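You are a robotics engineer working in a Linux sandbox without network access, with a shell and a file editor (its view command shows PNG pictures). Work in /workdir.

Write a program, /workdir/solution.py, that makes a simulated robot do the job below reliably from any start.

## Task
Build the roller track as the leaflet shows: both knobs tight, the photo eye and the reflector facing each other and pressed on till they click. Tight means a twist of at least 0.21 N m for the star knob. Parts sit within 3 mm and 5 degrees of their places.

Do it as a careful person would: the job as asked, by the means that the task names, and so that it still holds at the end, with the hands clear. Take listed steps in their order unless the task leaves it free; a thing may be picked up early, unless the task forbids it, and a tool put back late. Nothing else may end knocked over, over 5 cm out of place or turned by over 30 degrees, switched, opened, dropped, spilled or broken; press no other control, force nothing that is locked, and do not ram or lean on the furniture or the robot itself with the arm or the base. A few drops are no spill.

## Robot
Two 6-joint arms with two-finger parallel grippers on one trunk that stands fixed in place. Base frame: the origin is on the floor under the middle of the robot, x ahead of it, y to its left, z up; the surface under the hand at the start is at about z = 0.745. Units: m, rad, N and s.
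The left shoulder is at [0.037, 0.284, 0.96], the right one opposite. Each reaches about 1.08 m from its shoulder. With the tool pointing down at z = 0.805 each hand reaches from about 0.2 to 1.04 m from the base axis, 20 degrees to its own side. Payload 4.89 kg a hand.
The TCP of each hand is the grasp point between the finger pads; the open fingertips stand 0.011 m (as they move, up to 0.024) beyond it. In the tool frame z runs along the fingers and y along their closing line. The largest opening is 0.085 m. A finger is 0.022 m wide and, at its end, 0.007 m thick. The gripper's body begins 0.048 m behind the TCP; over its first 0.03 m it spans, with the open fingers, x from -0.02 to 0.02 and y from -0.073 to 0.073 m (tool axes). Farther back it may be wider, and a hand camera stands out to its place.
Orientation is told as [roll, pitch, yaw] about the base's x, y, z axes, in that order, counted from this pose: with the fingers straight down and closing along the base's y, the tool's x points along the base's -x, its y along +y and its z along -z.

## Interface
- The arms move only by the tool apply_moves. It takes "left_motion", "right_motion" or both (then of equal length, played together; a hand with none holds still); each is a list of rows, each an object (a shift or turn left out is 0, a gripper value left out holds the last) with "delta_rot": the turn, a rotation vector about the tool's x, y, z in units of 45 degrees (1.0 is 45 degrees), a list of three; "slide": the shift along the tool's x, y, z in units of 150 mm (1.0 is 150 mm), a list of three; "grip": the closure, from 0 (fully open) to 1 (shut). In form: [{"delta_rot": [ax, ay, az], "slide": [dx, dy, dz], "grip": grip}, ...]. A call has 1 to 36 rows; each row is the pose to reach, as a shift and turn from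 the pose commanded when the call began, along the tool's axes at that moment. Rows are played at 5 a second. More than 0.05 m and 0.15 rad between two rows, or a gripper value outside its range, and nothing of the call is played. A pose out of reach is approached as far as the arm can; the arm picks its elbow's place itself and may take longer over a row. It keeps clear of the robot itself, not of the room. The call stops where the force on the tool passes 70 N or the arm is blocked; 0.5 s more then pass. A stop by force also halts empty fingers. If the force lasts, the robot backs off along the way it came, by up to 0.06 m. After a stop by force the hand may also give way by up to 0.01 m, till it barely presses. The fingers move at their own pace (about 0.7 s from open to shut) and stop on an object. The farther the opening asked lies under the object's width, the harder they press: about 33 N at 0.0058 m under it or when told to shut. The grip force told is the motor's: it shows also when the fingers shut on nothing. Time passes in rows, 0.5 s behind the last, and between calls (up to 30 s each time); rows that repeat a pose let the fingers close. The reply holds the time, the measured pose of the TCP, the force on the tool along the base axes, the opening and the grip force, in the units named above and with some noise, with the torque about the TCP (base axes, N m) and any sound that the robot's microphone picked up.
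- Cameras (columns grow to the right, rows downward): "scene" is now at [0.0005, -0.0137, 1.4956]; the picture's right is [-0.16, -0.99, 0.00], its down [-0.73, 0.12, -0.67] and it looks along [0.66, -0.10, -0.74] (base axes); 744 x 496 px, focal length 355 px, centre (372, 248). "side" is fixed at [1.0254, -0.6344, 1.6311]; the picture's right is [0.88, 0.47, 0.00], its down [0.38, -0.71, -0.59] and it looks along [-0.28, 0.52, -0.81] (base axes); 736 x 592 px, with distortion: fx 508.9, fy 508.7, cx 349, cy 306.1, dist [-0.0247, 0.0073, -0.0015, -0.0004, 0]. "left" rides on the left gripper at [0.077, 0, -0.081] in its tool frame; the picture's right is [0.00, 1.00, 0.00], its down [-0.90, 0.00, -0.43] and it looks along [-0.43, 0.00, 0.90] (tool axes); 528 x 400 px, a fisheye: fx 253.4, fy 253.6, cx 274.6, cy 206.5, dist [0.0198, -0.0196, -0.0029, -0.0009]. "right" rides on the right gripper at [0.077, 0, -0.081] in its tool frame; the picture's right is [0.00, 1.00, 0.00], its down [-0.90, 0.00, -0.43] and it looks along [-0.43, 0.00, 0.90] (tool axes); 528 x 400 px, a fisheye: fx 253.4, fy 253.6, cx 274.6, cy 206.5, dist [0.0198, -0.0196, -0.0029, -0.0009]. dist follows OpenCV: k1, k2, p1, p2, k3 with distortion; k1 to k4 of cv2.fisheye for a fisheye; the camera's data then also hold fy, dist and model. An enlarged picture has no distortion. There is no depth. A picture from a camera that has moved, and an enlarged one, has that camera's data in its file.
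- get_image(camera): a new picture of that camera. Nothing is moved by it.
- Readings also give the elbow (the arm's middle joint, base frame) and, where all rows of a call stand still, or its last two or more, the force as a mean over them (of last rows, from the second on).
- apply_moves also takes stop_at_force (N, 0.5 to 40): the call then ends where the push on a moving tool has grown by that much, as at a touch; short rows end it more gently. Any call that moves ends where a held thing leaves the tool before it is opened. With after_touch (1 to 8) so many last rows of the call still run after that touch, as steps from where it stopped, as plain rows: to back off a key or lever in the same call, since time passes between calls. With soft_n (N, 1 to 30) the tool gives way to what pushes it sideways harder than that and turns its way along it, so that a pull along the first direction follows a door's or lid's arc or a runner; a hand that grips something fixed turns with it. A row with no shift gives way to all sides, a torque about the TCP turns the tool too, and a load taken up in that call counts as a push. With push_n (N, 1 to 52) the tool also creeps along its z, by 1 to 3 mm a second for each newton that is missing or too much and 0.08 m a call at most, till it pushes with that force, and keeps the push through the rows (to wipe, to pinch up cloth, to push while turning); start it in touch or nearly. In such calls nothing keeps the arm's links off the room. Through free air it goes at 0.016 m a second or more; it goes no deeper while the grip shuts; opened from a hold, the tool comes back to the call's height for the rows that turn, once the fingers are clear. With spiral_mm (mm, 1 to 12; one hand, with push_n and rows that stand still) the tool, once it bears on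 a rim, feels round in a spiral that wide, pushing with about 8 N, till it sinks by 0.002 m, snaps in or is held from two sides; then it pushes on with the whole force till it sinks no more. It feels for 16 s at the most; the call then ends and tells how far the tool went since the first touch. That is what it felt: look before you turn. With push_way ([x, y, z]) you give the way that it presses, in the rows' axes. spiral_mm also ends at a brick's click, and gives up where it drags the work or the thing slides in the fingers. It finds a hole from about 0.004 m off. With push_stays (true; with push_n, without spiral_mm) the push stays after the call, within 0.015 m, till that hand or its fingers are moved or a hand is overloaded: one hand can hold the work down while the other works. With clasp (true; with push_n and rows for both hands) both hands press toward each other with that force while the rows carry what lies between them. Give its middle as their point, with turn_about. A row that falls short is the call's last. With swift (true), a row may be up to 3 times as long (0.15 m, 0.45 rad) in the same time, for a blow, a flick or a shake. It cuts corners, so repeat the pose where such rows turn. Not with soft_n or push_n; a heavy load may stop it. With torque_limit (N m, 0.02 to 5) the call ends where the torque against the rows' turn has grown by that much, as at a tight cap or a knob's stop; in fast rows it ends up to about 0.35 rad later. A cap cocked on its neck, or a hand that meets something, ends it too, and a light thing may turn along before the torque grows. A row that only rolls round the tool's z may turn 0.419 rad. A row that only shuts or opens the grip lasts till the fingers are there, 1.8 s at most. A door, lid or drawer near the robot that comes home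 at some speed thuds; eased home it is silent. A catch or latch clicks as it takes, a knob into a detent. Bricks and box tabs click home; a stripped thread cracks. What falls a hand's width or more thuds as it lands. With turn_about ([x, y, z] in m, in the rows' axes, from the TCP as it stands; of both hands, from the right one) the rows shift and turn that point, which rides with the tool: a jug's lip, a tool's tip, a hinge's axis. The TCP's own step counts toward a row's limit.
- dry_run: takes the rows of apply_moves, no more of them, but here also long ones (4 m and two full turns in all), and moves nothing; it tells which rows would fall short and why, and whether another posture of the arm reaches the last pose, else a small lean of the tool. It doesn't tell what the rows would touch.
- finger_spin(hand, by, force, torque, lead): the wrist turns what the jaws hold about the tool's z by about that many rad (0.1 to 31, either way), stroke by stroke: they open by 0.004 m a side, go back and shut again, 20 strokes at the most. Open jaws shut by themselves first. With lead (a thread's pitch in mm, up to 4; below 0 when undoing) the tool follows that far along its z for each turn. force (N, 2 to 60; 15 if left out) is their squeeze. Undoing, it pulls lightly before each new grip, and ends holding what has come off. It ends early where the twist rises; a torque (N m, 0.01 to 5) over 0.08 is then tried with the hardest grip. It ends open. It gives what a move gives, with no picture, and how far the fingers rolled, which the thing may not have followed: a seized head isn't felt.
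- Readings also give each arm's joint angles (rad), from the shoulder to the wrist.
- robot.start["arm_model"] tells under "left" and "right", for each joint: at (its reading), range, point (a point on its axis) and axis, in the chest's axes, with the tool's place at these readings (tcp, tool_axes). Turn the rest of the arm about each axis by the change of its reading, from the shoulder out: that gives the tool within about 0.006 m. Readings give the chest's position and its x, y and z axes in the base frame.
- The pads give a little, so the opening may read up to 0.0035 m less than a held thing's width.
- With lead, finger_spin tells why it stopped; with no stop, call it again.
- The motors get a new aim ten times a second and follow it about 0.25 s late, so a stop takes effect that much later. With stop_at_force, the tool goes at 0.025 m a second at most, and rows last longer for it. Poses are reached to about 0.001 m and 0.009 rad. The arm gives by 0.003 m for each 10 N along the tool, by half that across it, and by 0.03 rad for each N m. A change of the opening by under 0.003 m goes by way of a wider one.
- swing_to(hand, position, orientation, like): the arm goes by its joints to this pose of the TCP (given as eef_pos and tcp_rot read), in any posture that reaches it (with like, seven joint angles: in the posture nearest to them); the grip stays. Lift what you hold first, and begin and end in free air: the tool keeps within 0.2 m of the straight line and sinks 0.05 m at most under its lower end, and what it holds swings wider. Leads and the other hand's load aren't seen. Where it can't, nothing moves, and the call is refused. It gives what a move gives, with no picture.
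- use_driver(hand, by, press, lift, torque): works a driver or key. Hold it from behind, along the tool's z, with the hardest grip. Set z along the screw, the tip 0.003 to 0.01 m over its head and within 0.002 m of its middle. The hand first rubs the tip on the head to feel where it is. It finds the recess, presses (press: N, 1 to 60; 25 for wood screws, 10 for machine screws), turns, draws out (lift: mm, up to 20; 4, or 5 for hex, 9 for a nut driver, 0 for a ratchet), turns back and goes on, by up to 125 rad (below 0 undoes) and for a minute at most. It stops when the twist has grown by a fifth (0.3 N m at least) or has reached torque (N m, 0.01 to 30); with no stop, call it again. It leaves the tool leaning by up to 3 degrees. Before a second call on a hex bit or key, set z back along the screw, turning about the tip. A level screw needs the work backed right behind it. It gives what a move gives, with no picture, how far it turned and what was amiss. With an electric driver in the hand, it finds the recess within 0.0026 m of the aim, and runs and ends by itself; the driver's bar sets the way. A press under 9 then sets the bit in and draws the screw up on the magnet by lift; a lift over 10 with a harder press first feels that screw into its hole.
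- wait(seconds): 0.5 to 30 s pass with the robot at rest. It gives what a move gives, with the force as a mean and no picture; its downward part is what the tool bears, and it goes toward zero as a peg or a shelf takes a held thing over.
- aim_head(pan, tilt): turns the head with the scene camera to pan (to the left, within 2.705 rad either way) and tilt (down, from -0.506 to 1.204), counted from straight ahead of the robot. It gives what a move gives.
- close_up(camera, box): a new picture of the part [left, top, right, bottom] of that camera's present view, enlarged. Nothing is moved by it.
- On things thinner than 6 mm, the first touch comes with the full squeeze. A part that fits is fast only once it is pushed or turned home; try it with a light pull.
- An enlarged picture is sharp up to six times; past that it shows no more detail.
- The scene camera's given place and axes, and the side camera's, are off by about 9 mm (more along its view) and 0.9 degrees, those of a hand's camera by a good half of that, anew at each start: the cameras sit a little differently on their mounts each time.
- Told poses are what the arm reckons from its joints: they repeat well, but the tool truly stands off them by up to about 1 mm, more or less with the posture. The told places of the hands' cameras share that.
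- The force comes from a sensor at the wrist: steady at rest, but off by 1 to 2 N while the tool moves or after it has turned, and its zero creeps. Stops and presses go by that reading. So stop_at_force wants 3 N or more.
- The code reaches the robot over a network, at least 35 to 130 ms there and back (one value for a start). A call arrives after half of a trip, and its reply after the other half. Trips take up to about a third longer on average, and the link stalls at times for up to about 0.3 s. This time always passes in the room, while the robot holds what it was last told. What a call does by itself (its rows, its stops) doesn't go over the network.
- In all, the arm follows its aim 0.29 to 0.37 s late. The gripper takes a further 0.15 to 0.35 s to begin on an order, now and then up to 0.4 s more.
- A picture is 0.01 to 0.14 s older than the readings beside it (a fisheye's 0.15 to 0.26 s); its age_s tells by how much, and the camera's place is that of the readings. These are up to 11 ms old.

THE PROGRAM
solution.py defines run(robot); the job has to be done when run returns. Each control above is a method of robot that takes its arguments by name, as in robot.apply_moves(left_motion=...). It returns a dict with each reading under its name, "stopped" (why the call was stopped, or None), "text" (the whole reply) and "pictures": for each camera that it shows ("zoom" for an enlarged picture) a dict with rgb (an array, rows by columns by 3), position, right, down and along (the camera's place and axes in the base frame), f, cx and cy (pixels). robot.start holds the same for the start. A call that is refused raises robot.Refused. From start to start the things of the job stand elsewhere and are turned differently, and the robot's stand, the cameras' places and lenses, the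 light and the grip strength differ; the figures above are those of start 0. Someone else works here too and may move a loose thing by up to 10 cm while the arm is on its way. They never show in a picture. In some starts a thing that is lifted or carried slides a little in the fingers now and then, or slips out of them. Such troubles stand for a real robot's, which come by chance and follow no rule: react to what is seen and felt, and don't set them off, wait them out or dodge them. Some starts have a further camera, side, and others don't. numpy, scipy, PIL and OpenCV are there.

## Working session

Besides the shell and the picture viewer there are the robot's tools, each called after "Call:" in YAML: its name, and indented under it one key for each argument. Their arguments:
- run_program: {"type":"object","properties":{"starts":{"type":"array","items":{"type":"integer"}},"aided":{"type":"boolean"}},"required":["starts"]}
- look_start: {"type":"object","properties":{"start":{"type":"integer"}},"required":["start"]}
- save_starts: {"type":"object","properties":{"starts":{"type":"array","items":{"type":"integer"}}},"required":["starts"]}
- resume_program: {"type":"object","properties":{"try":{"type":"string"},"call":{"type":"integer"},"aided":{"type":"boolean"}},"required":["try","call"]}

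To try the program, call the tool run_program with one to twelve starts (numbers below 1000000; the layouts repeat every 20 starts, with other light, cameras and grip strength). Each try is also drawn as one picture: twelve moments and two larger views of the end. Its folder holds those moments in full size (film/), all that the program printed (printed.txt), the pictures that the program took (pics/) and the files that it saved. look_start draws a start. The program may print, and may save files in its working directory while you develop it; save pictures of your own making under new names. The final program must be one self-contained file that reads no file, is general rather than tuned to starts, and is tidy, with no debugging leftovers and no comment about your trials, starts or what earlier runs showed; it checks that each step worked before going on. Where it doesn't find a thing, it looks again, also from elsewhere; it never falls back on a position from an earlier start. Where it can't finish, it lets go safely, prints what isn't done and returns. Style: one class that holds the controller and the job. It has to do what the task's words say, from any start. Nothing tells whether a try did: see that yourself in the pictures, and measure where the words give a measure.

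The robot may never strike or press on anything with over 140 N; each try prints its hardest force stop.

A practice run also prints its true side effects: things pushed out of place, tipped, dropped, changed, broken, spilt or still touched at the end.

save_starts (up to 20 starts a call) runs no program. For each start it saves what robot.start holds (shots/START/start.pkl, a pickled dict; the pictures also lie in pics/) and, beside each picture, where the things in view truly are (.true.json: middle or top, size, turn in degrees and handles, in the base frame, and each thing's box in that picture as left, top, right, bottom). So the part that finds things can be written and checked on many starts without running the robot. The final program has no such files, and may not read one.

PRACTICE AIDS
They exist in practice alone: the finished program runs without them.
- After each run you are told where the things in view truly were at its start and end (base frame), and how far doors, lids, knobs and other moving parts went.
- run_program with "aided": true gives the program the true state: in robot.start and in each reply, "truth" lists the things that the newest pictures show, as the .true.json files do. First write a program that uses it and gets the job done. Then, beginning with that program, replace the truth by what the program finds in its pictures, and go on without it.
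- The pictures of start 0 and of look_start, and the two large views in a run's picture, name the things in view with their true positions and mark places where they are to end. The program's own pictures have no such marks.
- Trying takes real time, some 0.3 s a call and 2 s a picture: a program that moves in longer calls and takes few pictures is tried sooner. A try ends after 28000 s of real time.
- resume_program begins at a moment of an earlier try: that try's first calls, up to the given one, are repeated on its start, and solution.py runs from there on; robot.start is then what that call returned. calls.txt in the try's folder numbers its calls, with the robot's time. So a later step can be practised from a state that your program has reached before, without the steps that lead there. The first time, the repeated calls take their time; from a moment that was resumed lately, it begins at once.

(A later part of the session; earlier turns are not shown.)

```bash
cd /workdir; ls runs | tail -20; df -h . | tail -1; free -m
```

```text
026_start101
026_start103
026_start106
026_start109
026_start110
026_start118
027_start102
027_start104
027_start105
027_start107
027_start108
027_start121
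027_start126
028_start121
029_start131
029_start133
029_start134
029_start135
029_start137
029_start139
/dev/vda        252G  6.9G   75G   9% /
               total        used        free      shared  buff/cache   available
Mem:            3984         353        3357          13         515        3631
Swap:              0           0           0
```

```bash
cd /workdir && sed -n 1,420p solution.py
```

```text
"""Builds the roller track: side frames, rollers, end stop, guide rails, knobs, photo eye, reflector.

Everything is found with the hand cameras. Each part has a model of convex solids that is fitted to the
pictures: on the table before it is gripped, in the fingers before it is set down, and in its place after.
Poses are 4 x 4 matrices; a part's origin is the middle of its underside, or of a roller's axis.
"""
import re
from collections import Counter
from itertools import combinations, product
from types import SimpleNamespace as Record

import cv2
import numpy as np
from scipy import ndimage
from scipy.optimize import least_squares
from scipy.spatial import ConvexHull
from scipy.spatial.transform import Rotation

MM = 0.001
TABLE = 0.745
SIDE = {"left": 1, "right": -1}
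ARM_BASE, STRETCH = (0.06, 0.42, 0.96), (0.17, 0.808)
# The room that the wrist needs round its last joint, its middle one, the link after that, and its first joint.
WRIST_RADII = (0.062, 0.08, 0.08, 0.095)
DOWN = np.diag([-1.0, 1.0, -1.0, 1.0])
CAMERA_PLACE, CAMERA_TILT = (0.077, 0.0, -0.081), 0.4445
FAR_BOX, LONG_BOX = [125, 2, 425, 260], [215, 2, 335, 365]
NEAR_BOX, CLOSE_BOX = [215, 70, 335, 350], [190, 115, 360, 295]
LOOK_DISTANCE, HOVER = 0.42, 0.09

# The bed's frame has x along the flow arrow; sizes in mm.
POST_X, POST_Y = 128, 46
NOTCHES = (-105, -63, -21, 21, 63, 105)
BARS = ("frame", "rail")
BED_TOP, FRAME_TOP, RAIL_TOP, STUD_TOP, POST_TOP = 18, 52, 70, 77.2, 86

# The choices for gripping each part (mm, in its frame): the ways across it (turn in degrees, width, and where the
# middle of that width lies on x), the fingertips' heights, and the shifts toward the camera's side.
# A rail is held off its middle, so that the camera sees its hole.
GRIPS = {"frame": ([(0, 16, 0)], (14, 20, 25), (0, -7, 7)),
         "rail": ([(0, 16, 0)], (5.5, 8), (42, 30, 54)),
         "roller": ([(0, 24, 0)], (-8, -5, -3), (0, -8, 8, -16, 16, -24, 24, -32, 32)),
         "stop": ([(0, 20, 0)], (30, 35), (0, -8, 8, -16, 16)),
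         "knob": ([(turn, 32, 0) for turn in range(0, 180, 30)], (4.5,), (0,)),
         "eye": ([(0, 22, 0), (90, 27, 2.5)], (10, 15), (0,)),
         "reflector": ([(0, 22, 0), (90, 25, 1.5)], (10, 15), (0,))}
# The choices for how much wider than the part the fingers open (mm, with a cost), and for the tool's lean (rad).
SPARES, LEANS, RELAY_COST = ((14, 0), (8, 0.15), (5, 0.35)), ((0,), (-0.44, -0.22, 0.22, 0.44)), 1.5
# The hindrance at which room is made round a part before it is gripped.
CRAMPED = 1.5
KNOB_TWIST, KNOB_PITCH = 0.3, 1.0
# How high over its seat a part is held while the camera looks, where it first meets the track, and below which
# height the track guides it (mm).
SEATS = {"frame": (82, 68, 54), "rail": (48, 34, 20), "roller": (32, 14, 3), "stop": (48, 34, 3),
         "knob": (45, 7, 8.5), "eye": (55, 16, 12), "reflector": (55, 16, 12)}
# The shifts (x and y in mm, yaw in rad) with which a part that has caught feels for its way.
NUDGES = ((0, 0, 0), (0, 1, 0), (0, -1, 0), (1, 0, 0), (-1, 0, 0), (0, 0, 0.008), (0, 0, -0.008),
          (2, 0, 0), (-2, 0, 0), (0, 2, 0), (0, -2, 0))
# A small part is tipped over by gripping it at one of these leans (rad) and setting it down at the other.
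TIPPING = (-np.pi / 6, np.pi / 3)
# Where a long part passes from hand to hand, and how far the left hand then points to the right (rad).
MEETING, MEETING_YAW = (0.72, 0.0, 1.04), 0.54

# The map of the table: x and y limits and the side of a cell.
MAP_X, MAP_Y, CELL = (0.12, 1.16), (-0.8, 0.8), 0.002
# Where the left hand looks from (the right one opposite), and the shifts (x, y, yaw) for further looks.
SURVEY = ((0.5, 0.44), (0.82, 0.44), (0.77, 0.13), (0.5, 0.12))
SURVEY_SHIFTS = ((0, 0, 0), (-0.03, 0.05, -0.2), (-0.05, -0.03, 0.2))
# A leaflet's profile behind its lower edge (mm).
LEAFLET = ((0, 0), (150, 270), (200, 270), (200, 0))
# How each thing shows on the map: its colour, and its length, width and height (mm).
LOOKS = {"bed": ("track", 300, 130, 18), "cradle": ("grey", 112, 250, 8), "frame": ("light", 280, 16, 30),
         "rail": ("green", 280, 16, 16), "roller": ("blue", 72, 24, 15), "stop": ("yellow", 73, 18, 45),
         "knob": ("black", 27, 27, 14), "eye": ("orange", 22, 22, 26), "reflector": ("pale", 22, 22, 28)}
# The other colours that may be taken for a colour.
ALIKE = {"light": ("grey",), "pale": ("light", "grey", "red"), "black": ("dark", "grey"),
         "orange": ("yellow", "red"), "yellow": ("orange",)}
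# What a step may end with: a check that failed, or a sum over something that the pictures did not show.
TROUBLES = (RuntimeError, ValueError, LookupError, ArithmeticError, cv2.error)


class RollerTrack:
    # ------------------------------------------------------------------ poses and solids

    @staticmethod
    def pose(shift=(0, 0, 0), turn=(0, 0, 0)):
        shift = np.asarray(shift, float)
        matrix = np.zeros(shift.shape[:-1] + (4, 4))
        matrix[..., :3, :3] = Rotation.from_rotvec(turn).as_matrix()
        matrix[..., :3, 3], matrix[..., 3, 3] = shift, 1
        return matrix

    def at(self, x=0, y=0, z=0, yaw=0):
        """A pose from a shift in mm and a turn about z."""
        return self.pose(np.array([x, y, z]) * MM, (0, 0, yaw))

    def level(self, pose):
        """A pose without its tilt."""
        return self.pose(pose[:3, 3], (0, 0, np.arctan2(pose[1, 0], pose[0, 0])))

    def resting(self, pose):
        """A pose set flat on the table."""
        return self.level(self.raised(pose, TABLE - pose[2, 3]))

    def lowest(self, kind, pose):
        """How high over the table a part's lowest point is."""
        return self.carry(pose, self.shapes[kind].corners)[:, 2].min() - TABLE

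    @staticmethod
    def carry(pose, points):
        return points @ np.swapaxes(pose[..., :3, :3], -1, -2) + pose[..., None, :3, 3]

    @staticmethod
    def apart(one, other):
        """The distance and the angle between two poses."""
        step = np.linalg.inv(one) @ other
        return np.linalg.norm(step[:3, 3]), Rotation.from_matrix(step[:3, :3]).magnitude()

    @staticmethod
    def solid(corners, colour=None):
        corners = np.array(corners, float) * MM
        planes = ConvexHull(corners).equations
        first = np.unique(planes.round(6) + 0.0, axis=0, return_index=True)[1]
        return Record(corners=corners, planes=planes[first], colour=colour)

    def block(self, x, y, z, colour=None):
        """A box; each side is given by its two limits, or by one number for plus and minus."""
        return self.solid(list(product(*[(-s, s) if np.isscalar(s) else s for s in (x, y, z)])), colour)

    def rod(self, axis, middle, rings, colour=None, sides=24):
        """A round solid along an axis, from its rings (place on the axis, radius)."""
        angles = np.linspace(0, 2 * np.pi, sides, endpoint=False)
        circle = np.c_[np.cos(angles), np.sin(angles)] * 1.005
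        return self.solid(np.vstack([np.insert(middle + radius * circle, axis, place, axis=1)
                                     for place, radius in rings]), colour)

    def shape(self, solids, marks=(), spacing=1.5):
        """A model: points along the solids' edges and the marks' outlines, and coloured points on the faces."""
        lines, skin, colours = [], [], []
        for solid in solids:
            on = np.abs(solid.corners @ solid.planes[:, :3].T + solid.planes[:, 3]) < 1e-7
            for i, j in combinations(range(len(solid.planes)), 2):
                ends = solid.corners[on[:, i] & on[:, j]]
                if len(ends) == 2:
                    lines.append((*ends, solid.planes[i, :3], solid.planes[j, :3]))
            for face, plane in zip(on.T, solid.planes) if solid.colour else ():
                corners = solid.corners[face]
                middle, area = corners.mean(0), np.prod(np.linalg.svd(corners - corners.mean(0))[1][:2])
                for k in range(int(np.clip(area / (3 * spacing * MM) ** 2, 1, 40))):
                    share = 0.9 * np.sqrt((k * 0.618 + 0.5) % 1)
                    skin.append([middle + share * (corners[k % len(corners)] - middle), plane[:3]])
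                    colours.append(solid.colour)
        for outline in marks:
            outline = np.array(outline, float) * MM
            up = np.array([0, 0, 1.0 if outline[0, 2] else -1.0])
            lines += [(start, end, up, up) for start, end in zip(outline, np.roll(outline, 1, axis=0))]
        edges = []
        for start, end, one, other in lines:
            length = np.linalg.norm(end - start)
            count = max(1, round(length / (spacing * MM)))
            edges += [[start + (end - start) * (k + 0.5) / count, (end - start) / length, one, other]
                      for k in range(count)]
        edges = np.array(edges)
        aside = (edges[:, 2] - edges[:, 3]) * 0.1 * MM
        flush = self.inside(solids, edges[:, 0] + aside) | self.inside(solids, edges[:, 0] - aside)
        flush &= np.abs(aside).any(axis=1)
        corners = np.vstack([solid.corners for solid in solids])
        return Record(solids=solids, edges=edges[~flush], skin=np.array(skin).reshape(-1, 2, 3),
                      colours=np.array(colours), corners=corners, middle=(corners.min(0) + corners.max(0)) / 2)

    def joined(self, parts):
        """One model from several (kind, pose)."""
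        def moved(rows, pose):
            return rows @ pose[:3, :3].T + np.eye(rows.shape[1], 1) * pose[:3, 3]

        parts = [(self.shapes[kind], pose) for kind, pose in parts]
        solids = [Record(corners=self.carry(pose, solid.corners), planes=solid.planes @ np.linalg.inv(pose),
                         colour=solid.colour) for shape, pose in parts for solid in shape.solids]
        return Record(solids=solids, middle=parts[0][0].middle,
                      edges=np.vstack([moved(shape.edges, pose) for shape, pose in parts]),
                      skin=np.vstack([moved(shape.skin, pose) for shape, pose in parts]),
                      colours=np.concatenate([shape.colours for shape, _ in parts]))

    @staticmethod
    def inside(solids, points):
        return np.any([(points @ s.planes[:, :3].T + s.planes[:, 3]).max(1) < -1e-6 for s in solids], axis=0)

    def make_shapes(self):
        def ring(x, y, z, radius):
            return [(x + radius * np.cos(a), y + radius * np.sin(a), z) for a in np.arange(16) * np.pi / 8]

        def tooth(low, high, chamfers):
            profile = [(low, 24), (high, 24), (low, 32.5), (high, 32.5),
                       (low + 1.5 * chamfers[0], 34), (high - 1.5 * chamfers[1], 34)]
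            profile = [p for k, p in enumerate(profile) if k not in (2, 3) or chamfers[k - 2]]
            return self.solid([(x, y, z) for x, z in profile for y in (-8, 8)], "light")

        posts = [self.rod(2, (-POST_X, y), ((BED_TOP, 2.85), (POST_TOP - 4.5, 2.85), (POST_TOP, 1.3)))
                 for y in (-POST_Y, POST_Y)]
        studs = [self.rod(2, (POST_X, y), ((BED_TOP, 2.9), (STUD_TOP - 1, 2.9), (STUD_TOP, 2.3)))
                 for y in (-POST_Y, POST_Y)]
        arrow = [(x, y, BED_TOP) for x, y in (
            (-23.5, 1.6), (52, 1.6), (52, 10.5), (70.5, 0), (52, -10.5), (52, -1.6), (-23.5, -1.6))]
        limits = [-140] + [n + s for n in NOTCHES for s in (-4.4, 4.4)] + [140]
        teeth = [tooth(limits[2 * k], limits[2 * k + 1], (k > 0, k < 6)) for k in range(7)]
        ledges = [self.block((x - 5, x + 5), 125, (4, 14)) for x in (-47, 47)]
        pegs = [self.block((x - 5, x + 5), (y - 2.4, y + 2.4), (14, 20))
                for x in (-47, 47) for y in np.add.outer(np.arange(-2, 3) * 52, (-7.3, 7.3)).ravel()]
        # A knob's brass ring and a reflector's hole alone tell which side is up, so they count three times.
        brass, hole = [ring(0, 0, z, 4.35) for z in (0, 16)] * 3, [ring(0, 0, 0, 3.7)] * 3
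        return {
            "bed": self.shape([self.block(149.8, 64.8, (0, BED_TOP), "dark")] + posts + studs, [arrow], 3),
            "frame": self.shape([self.block(140, 8, (0, 24), "light")] + teeth,
                                [ring(x, 0, z, 3.7) for x in (-POST_X, POST_X) for z in (0, 34)], 2.5),
            "rail": self.shape([self.block(140, 8, (0, 18), "green")],
                               [ring(x, 0, z, 3.7) for x in (-POST_X, POST_X) for z in (0, 18)], 2.5),
            "roller": self.shape([self.rod(0, (0, 0), ((-36, 12), (36, 12)), "blue"),
                                  self.rod(0, (0, 0), ((-52, 4), (52, 4)))]),
            "stop": self.shape([self.block(36.3, 8, (0, 52), "yellow"), self.block(52, 3.9, (24, 32)),
                                self.block(30, 10, (41, 51))]),
            "knob": self.shape([self.rod(2, (0, 0), ((4, 15.1), (16, 15.1)), "black"),
                                self.rod(2, (0, 0), ((0, 4.3), (4, 4.3)), sides=8)], brass, 1),
            "eye": self.shape([self.block(10.8, 10.8, (0, 30), "orange"),
                               self.rod(0, (0, 17.3), ((11, 8.2), (16, 8.2)))],
                              [[(1.7, -4.2, 30), (9, 0, 30), (1.7, 4.2, 30)], ring(0, 0, 0, 3.7)], 1),
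            "reflector": self.shape([self.block(10.9, 10.9, (0, 30), "light"),
                                     self.block((11, 14), 10, (1, 29), "red")], hole, 1),
            "cradle": self.shape([self.block(56, 125, (0, 4), "grey")] + ledges + pegs, spacing=4),
        }

    @staticmethod
    def askew(kind, up):
        """By what angle a part is off standing, given which way is up in its own frame."""
        return np.arccos(np.clip({"roller": np.hypot(up[1], up[2]), "rail": abs(up[2])}.get(kind, up[2]), -1, 1))

    def lie(self, up):
        """The quarter turns that lay a frame's z nearest to a direction."""
        return max(self.quarters, key=lambda turn: turn[:3, 2] @ up + 1e-3 * np.trace(turn))

    def attitudes(self, kind, rough=False):
        """The quarter turns that give a part all its looks, or roughly all its outlines; a bar keeps its direction."""
        found = {}
        for turn in sorted(self.quarters, key=lambda turn: -np.trace(turn)):
            x, _, z = (abs(turn) if rough and kind != "frame" else turn)[:3, :3].T
            looks = {"roller": [abs(x)], "knob": [z], "rail": [abs(z)], "frame": [z], "stop": [abs(x), z]}
            if x[0] or kind not in BARS:
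                found.setdefault(tuple(np.ravel(looks.get(kind, [x, z]))), turn)
        return list(found.values())

    def turns(self, kind):
        """The turns about its z that leave a part looking the same."""
        count = {"knob": 6, "eye": 1, "reflector": 1}.get(kind, 2)
        return [self.at(yaw=2 * np.pi * k / count) for k in range(count)]

    @staticmethod
    def fingertip(opening):
        """How far the fingertips stand beyond the TCP."""
        return np.sqrt(0.057 ** 2 - (opening / 2 - 0.0056) ** 2) - 0.0328

    def gripper(self, opening):
        """The solids of a hand in its tool frame: body, wrist, camera, and each finger's pad, back and links."""
        gap, tip = opening / 2 / MM, self.fingertip(opening) / MM
        knuckle = 65 + gap / 5
        solids = [self.block(20, 44, (-78, -51)), self.rod(2, (0, 0), ((-240, 44), (-70, 44)), sides=8),
                  self.block((55, 100), 22, (-125, -62))]
        outlines = ((11, ((gap, tip), (gap + 7, tip), (gap + 7, tip - 37), (gap, tip - 37))),
                    (7.5, ((gap + 6, tip - 4), (gap + 10.5, tip - 4), (gap + 13, tip - 9), (gap + 13, tip - 40),
                           (gap + 6, tip - 40))),
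                    (19, ((gap - 0.5, tip - 41), (gap + 13, tip - 41), (20, -78), (5, -78))),
                    (14, ((gap + 10, tip - 36), (gap + 31, tip - 39), (knuckle, -62), (knuckle, -78), (30, -78))))
        return solids + [self.solid([(x, side * y, z) for x in (-half, half) for y, z in outline])
                         for half, outline in outlines for side in (-1, 1)]

    def hand_points(self, opening):
        """Points all over a hand, in its tool frame."""
        key, share = round(opening, 3), np.linspace(0, 1, 5)[:, None]
        if key not in self.hands:
            points = [one + share * (other - one) for solid in self.gripper(key)
                      for one, other in combinations(solid.corners, 2)]
            self.hands[key] = np.unique(np.vstack(points).round(4), axis=0)
        return self.hands[key]

    def clearance(self, points, obstacles, limit=0.02):
        """How far each set of points stays from the obstacles (solids, pose) as it comes down from above."""
        gaps = np.full(points.shape[:-1], limit)
        for solids, pose in obstacles:
            corners = self.carry(pose, np.vstack([solid.corners for solid in solids]))
            near = np.all((points > corners.min(0) - (limit, limit, 1)) & (points < corners.max(0) + limit), axis=-1)
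            for solid in solids if near.any() else ():
                planes = solid.planes @ np.linalg.inv(pose)
                planes = planes[planes[:, 2] > -0.2]
                gaps[near] = np.minimum(gaps[near], (points[near] @ planes[:, :3].T + planes[:, 3]).max(1))
        return gaps.min(-1, initial=limit)

    # ------------------------------------------------------------------ arms

    def __init__(self, robot):
        self.robot, self.reading = robot, robot.start
        self.aim = {hand: self.tool(hand) for hand in SIDE}
        self.told_mount = self.pose(CAMERA_PLACE, (0, -CAMERA_TILT, 0)) @ self.at(yaw=np.pi / 2)
        self.mount = {hand: self.told_mount for hand in SIDE}
        self.shapes, self.hands, self.table_tint = self.make_shapes(), {}, {}
        self.grid = np.dstack(np.meshgrid(np.arange(*MAP_X, CELL), np.arange(*MAP_Y, CELL)))
        self.quarters = self.pose(np.zeros((24, 3)), Rotation.create_group("O").as_rotvec()).round()
        self.steps, self.holds = self.make_steps(), dict.fromkeys(SIDE)
        self.hand = self.table = self.bed = self.attempt = self.trail = None
        self.room, self.foreign, self.clutter, self.loose, self.failures, self.sounds = [], [], [], [], [], []
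        self.surveys = self.clearings = 0

    @property
    def held(self):
        return self.holds.get(self.hand)

    def tool(self, hand):
        pose = self.pose(self.reading[hand + "_eef_pos"])
        pose[:3, :3] = Rotation.from_euler("xyz", self.reading[hand + "_tcp_rot"]).as_matrix()
        return pose @ DOWN

    def down(self, x, y, z, yaw):
        return self.pose((x, y, z), (0, 0, yaw)) @ DOWN

    def raised(self, pose, height):
        return self.pose((0, 0, height)) @ pose

    @staticmethod
    def wrist(hand, tools):
        """The middles of the wrist's three joints, from the tool back, and the shoulder's turn, for tool poses."""
        last = tools[..., :3, 3] - 0.242 * tools[..., :3, 2]
        x, y = last[..., 0] - ARM_BASE[0], last[..., 1] - ARM_BASE[1] * SIDE[hand]
        turn = np.arctan2(y, x) + SIDE[hand] * np.arcsin(np.minimum(1, 0.134 / np.hypot(x, y)))
        across = np.stack([-np.sin(turn), np.cos(turn), 0 * turn], axis=-1)
        out = np.cross(tools[..., :3, 2], across)
        middle = last - 0.1 * out / np.linalg.norm(out, axis=-1, keepdims=True)
        return last, middle, middle + 0.134 * SIDE[hand] * across, turn

    def posture(self, hand, tools):
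        """The arm's stretch, the turn of its shoulder and the roll of its wrist for tool poses."""
        last, middle, first, turn = self.wrist(hand, tools)
        x, y, _ = np.einsum("...i,...ij->j...", middle - last, tools[..., :3, :3])
        return np.linalg.norm(first - np.multiply(ARM_BASE, (1, SIDE[hand], 1)), axis=-1), turn, np.arctan2(y, x)

    def reaches(self, hand, tools):
        stretch, _, roll = self.posture(hand, tools)
        from_other = np.hypot(tools[..., 0, 3] - ARM_BASE[0], tools[..., 1, 3] + ARM_BASE[1] * SIDE[hand])
        return (stretch > STRETCH[0]) & (stretch < STRETCH[1]) & (np.abs(roll) < 2.9) & (from_other > 0.36)

    def leeway(self, hand, tools, points, obstacles):
        """How far the wrist and some points of the tool's frame stay from the obstacles at each tool pose."""
        last, middle, first, _ = self.wrist(hand, tools)
        joints = np.stack([last, middle, (middle + first) / 2, first], axis=-2)
        gaps = np.minimum(self.clearance(joints[..., None, :], obstacles, 0.12), joints[..., 2] - TABLE) - WRIST_RADII
        return np.minimum(gaps.min(-1), self.clearance(self.carry(tools, points), obstacles))

    def play(self, way, opening=None, **options):
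        """Takes the working hand through a list of poses; tells whether that ran without a stop."""
        hand = self.hand
        for first in range(0, len(way), 36):
            part = np.array(way[first:first + 36])
            rows = [{"slide": (step[:3, 3] / 0.15).tolist(),
                     "delta_rot": (Rotation.from_matrix(step[:3, :3]).as_rotvec() / (np.pi / 4)).tolist()}
                    for step in np.linalg.inv(self.aim[hand]) @ part]
            for row in rows if opening is not None else ():
                row["grip"] = float(np.clip(1 - opening / 0.085, 0, 1))
            self.reading = self.robot.apply_moves(**{hand + "_motion": rows}, **options)
            start, self.aim[hand], tool = self.aim[hand], part[-1], self.tool(hand)
            self.sounds += re.findall("snap|click|pop", str(self.reading.get("heard")))
            distance, angle = self.apart(part[-1], tool)
            stopped = self.reading["stopped"] or distance > 0.02 or angle > 0.08
            if stopped:
                run = part[-1, :3, 3] - start[:3, 3]
                share = (tool[:3, 3] - start[:3, 3]) @ run / (run @ run + 1e-12)
                touched = "as much as was asked" in self.reading["text"]
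                self.aim[hand] = self.pose(run * share) @ start if touched else tool
            if self.held:
                self.trail = tool[:2, 3]
            if self.held and self.reading[hand + "_opening"] < self.held.width - 7 * MM:
                self.holds[hand] = None
                raise RuntimeError("it slipped out of the fingers")
            if stopped:
                return False
        return True

    def drawn_in(self, tools, slack=0):
        """Tool poses, shifted toward the arm's base by as much as they lie beyond its stretch."""
        tools = np.array(tools)
        for _ in range(3):
            out = tools[..., :2, 3] - (ARM_BASE[0], ARM_BASE[1] * SIDE[self.hand])
            excess = np.maximum(self.posture(self.hand, tools)[0] - STRETCH[1] - slack, 0)
            tools[..., :2, 3] -= out * (excess / np.linalg.norm(out, axis=-1))[..., None]
        return tools

    def line(self, start, goal, step=0.04):
        """Poses from one to the other that start and end gently, bend round the arm's base and stay within reach."""
        turn = sum(self.posture(self.hand, goal)[1:]) - sum(self.posture(self.hand, start)[1:])
        rest = Rotation.from_matrix((self.at(yaw=-turn) @ goal)[:3, :3] @ start[:3, :3].T).as_rotvec()
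        base = complex(ARM_BASE[0], ARM_BASE[1] * SIDE[self.hand])
        near, far = (complex(*pose[:2, 3]) - base for pose in (start, goal))
        length = np.linalg.norm(goal[:3, 3] - start[:3, 3]) + 0.2 * np.linalg.norm(rest)
        count = int(np.pi / 2 * max(length / step, (abs(turn) + np.linalg.norm(rest)) / 0.14) * 1.05) + 1
        shares = (1 - np.cos(np.arange(1, count + 1) * np.pi / count)) / 2
        way = np.array([self.at(yaw=turn * share) @ self.pose(turn=rest * share) @ start for share in shares])
        radii = abs(near) + shares * (abs(far) - abs(near))
        spots = base + radii * np.exp(1j * (np.angle(near) + shares * np.angle(far / near)))
        way[:, :3, 3] = np.c_[spots.real, spots.imag, start[2, 3] + shares * (goal[2, 3] - start[2, 3])]
        return list(self.drawn_in(way, 4 * MM))

    def move(self, *goals, opening=None):
        """Moves through free air by way of the given poses, and makes sure that the hand has arrived."""
        hand, way = self.hand, [self.aim[self.hand]]
        for goal in goals:
            way += self.line(way[-1], goal)
        for _ in range(3):
            if not self.play(way[1:] + way[-1:] * 2, opening):
                break
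            miss = self.tool(hand)[:3, 3] - goal[:3, 3]
            twist = Rotation.from_matrix(self.tool(hand)[:3, :3] @ goal[:3, :3].T).as_rotvec()
            miss, twist = miss - miss.clip(-0.6 * MM, 0.6 * MM), twist - twist.clip(-0.006, 0.006)
            self.aim[hand] = self.pose(turn=twist) @ goal
            self.aim[hand][:3, 3] = goal[:3, 3] + miss
            if np.linalg.norm(miss) < 0.7 * MM and np.linalg.norm(twist) < 0.004:
```

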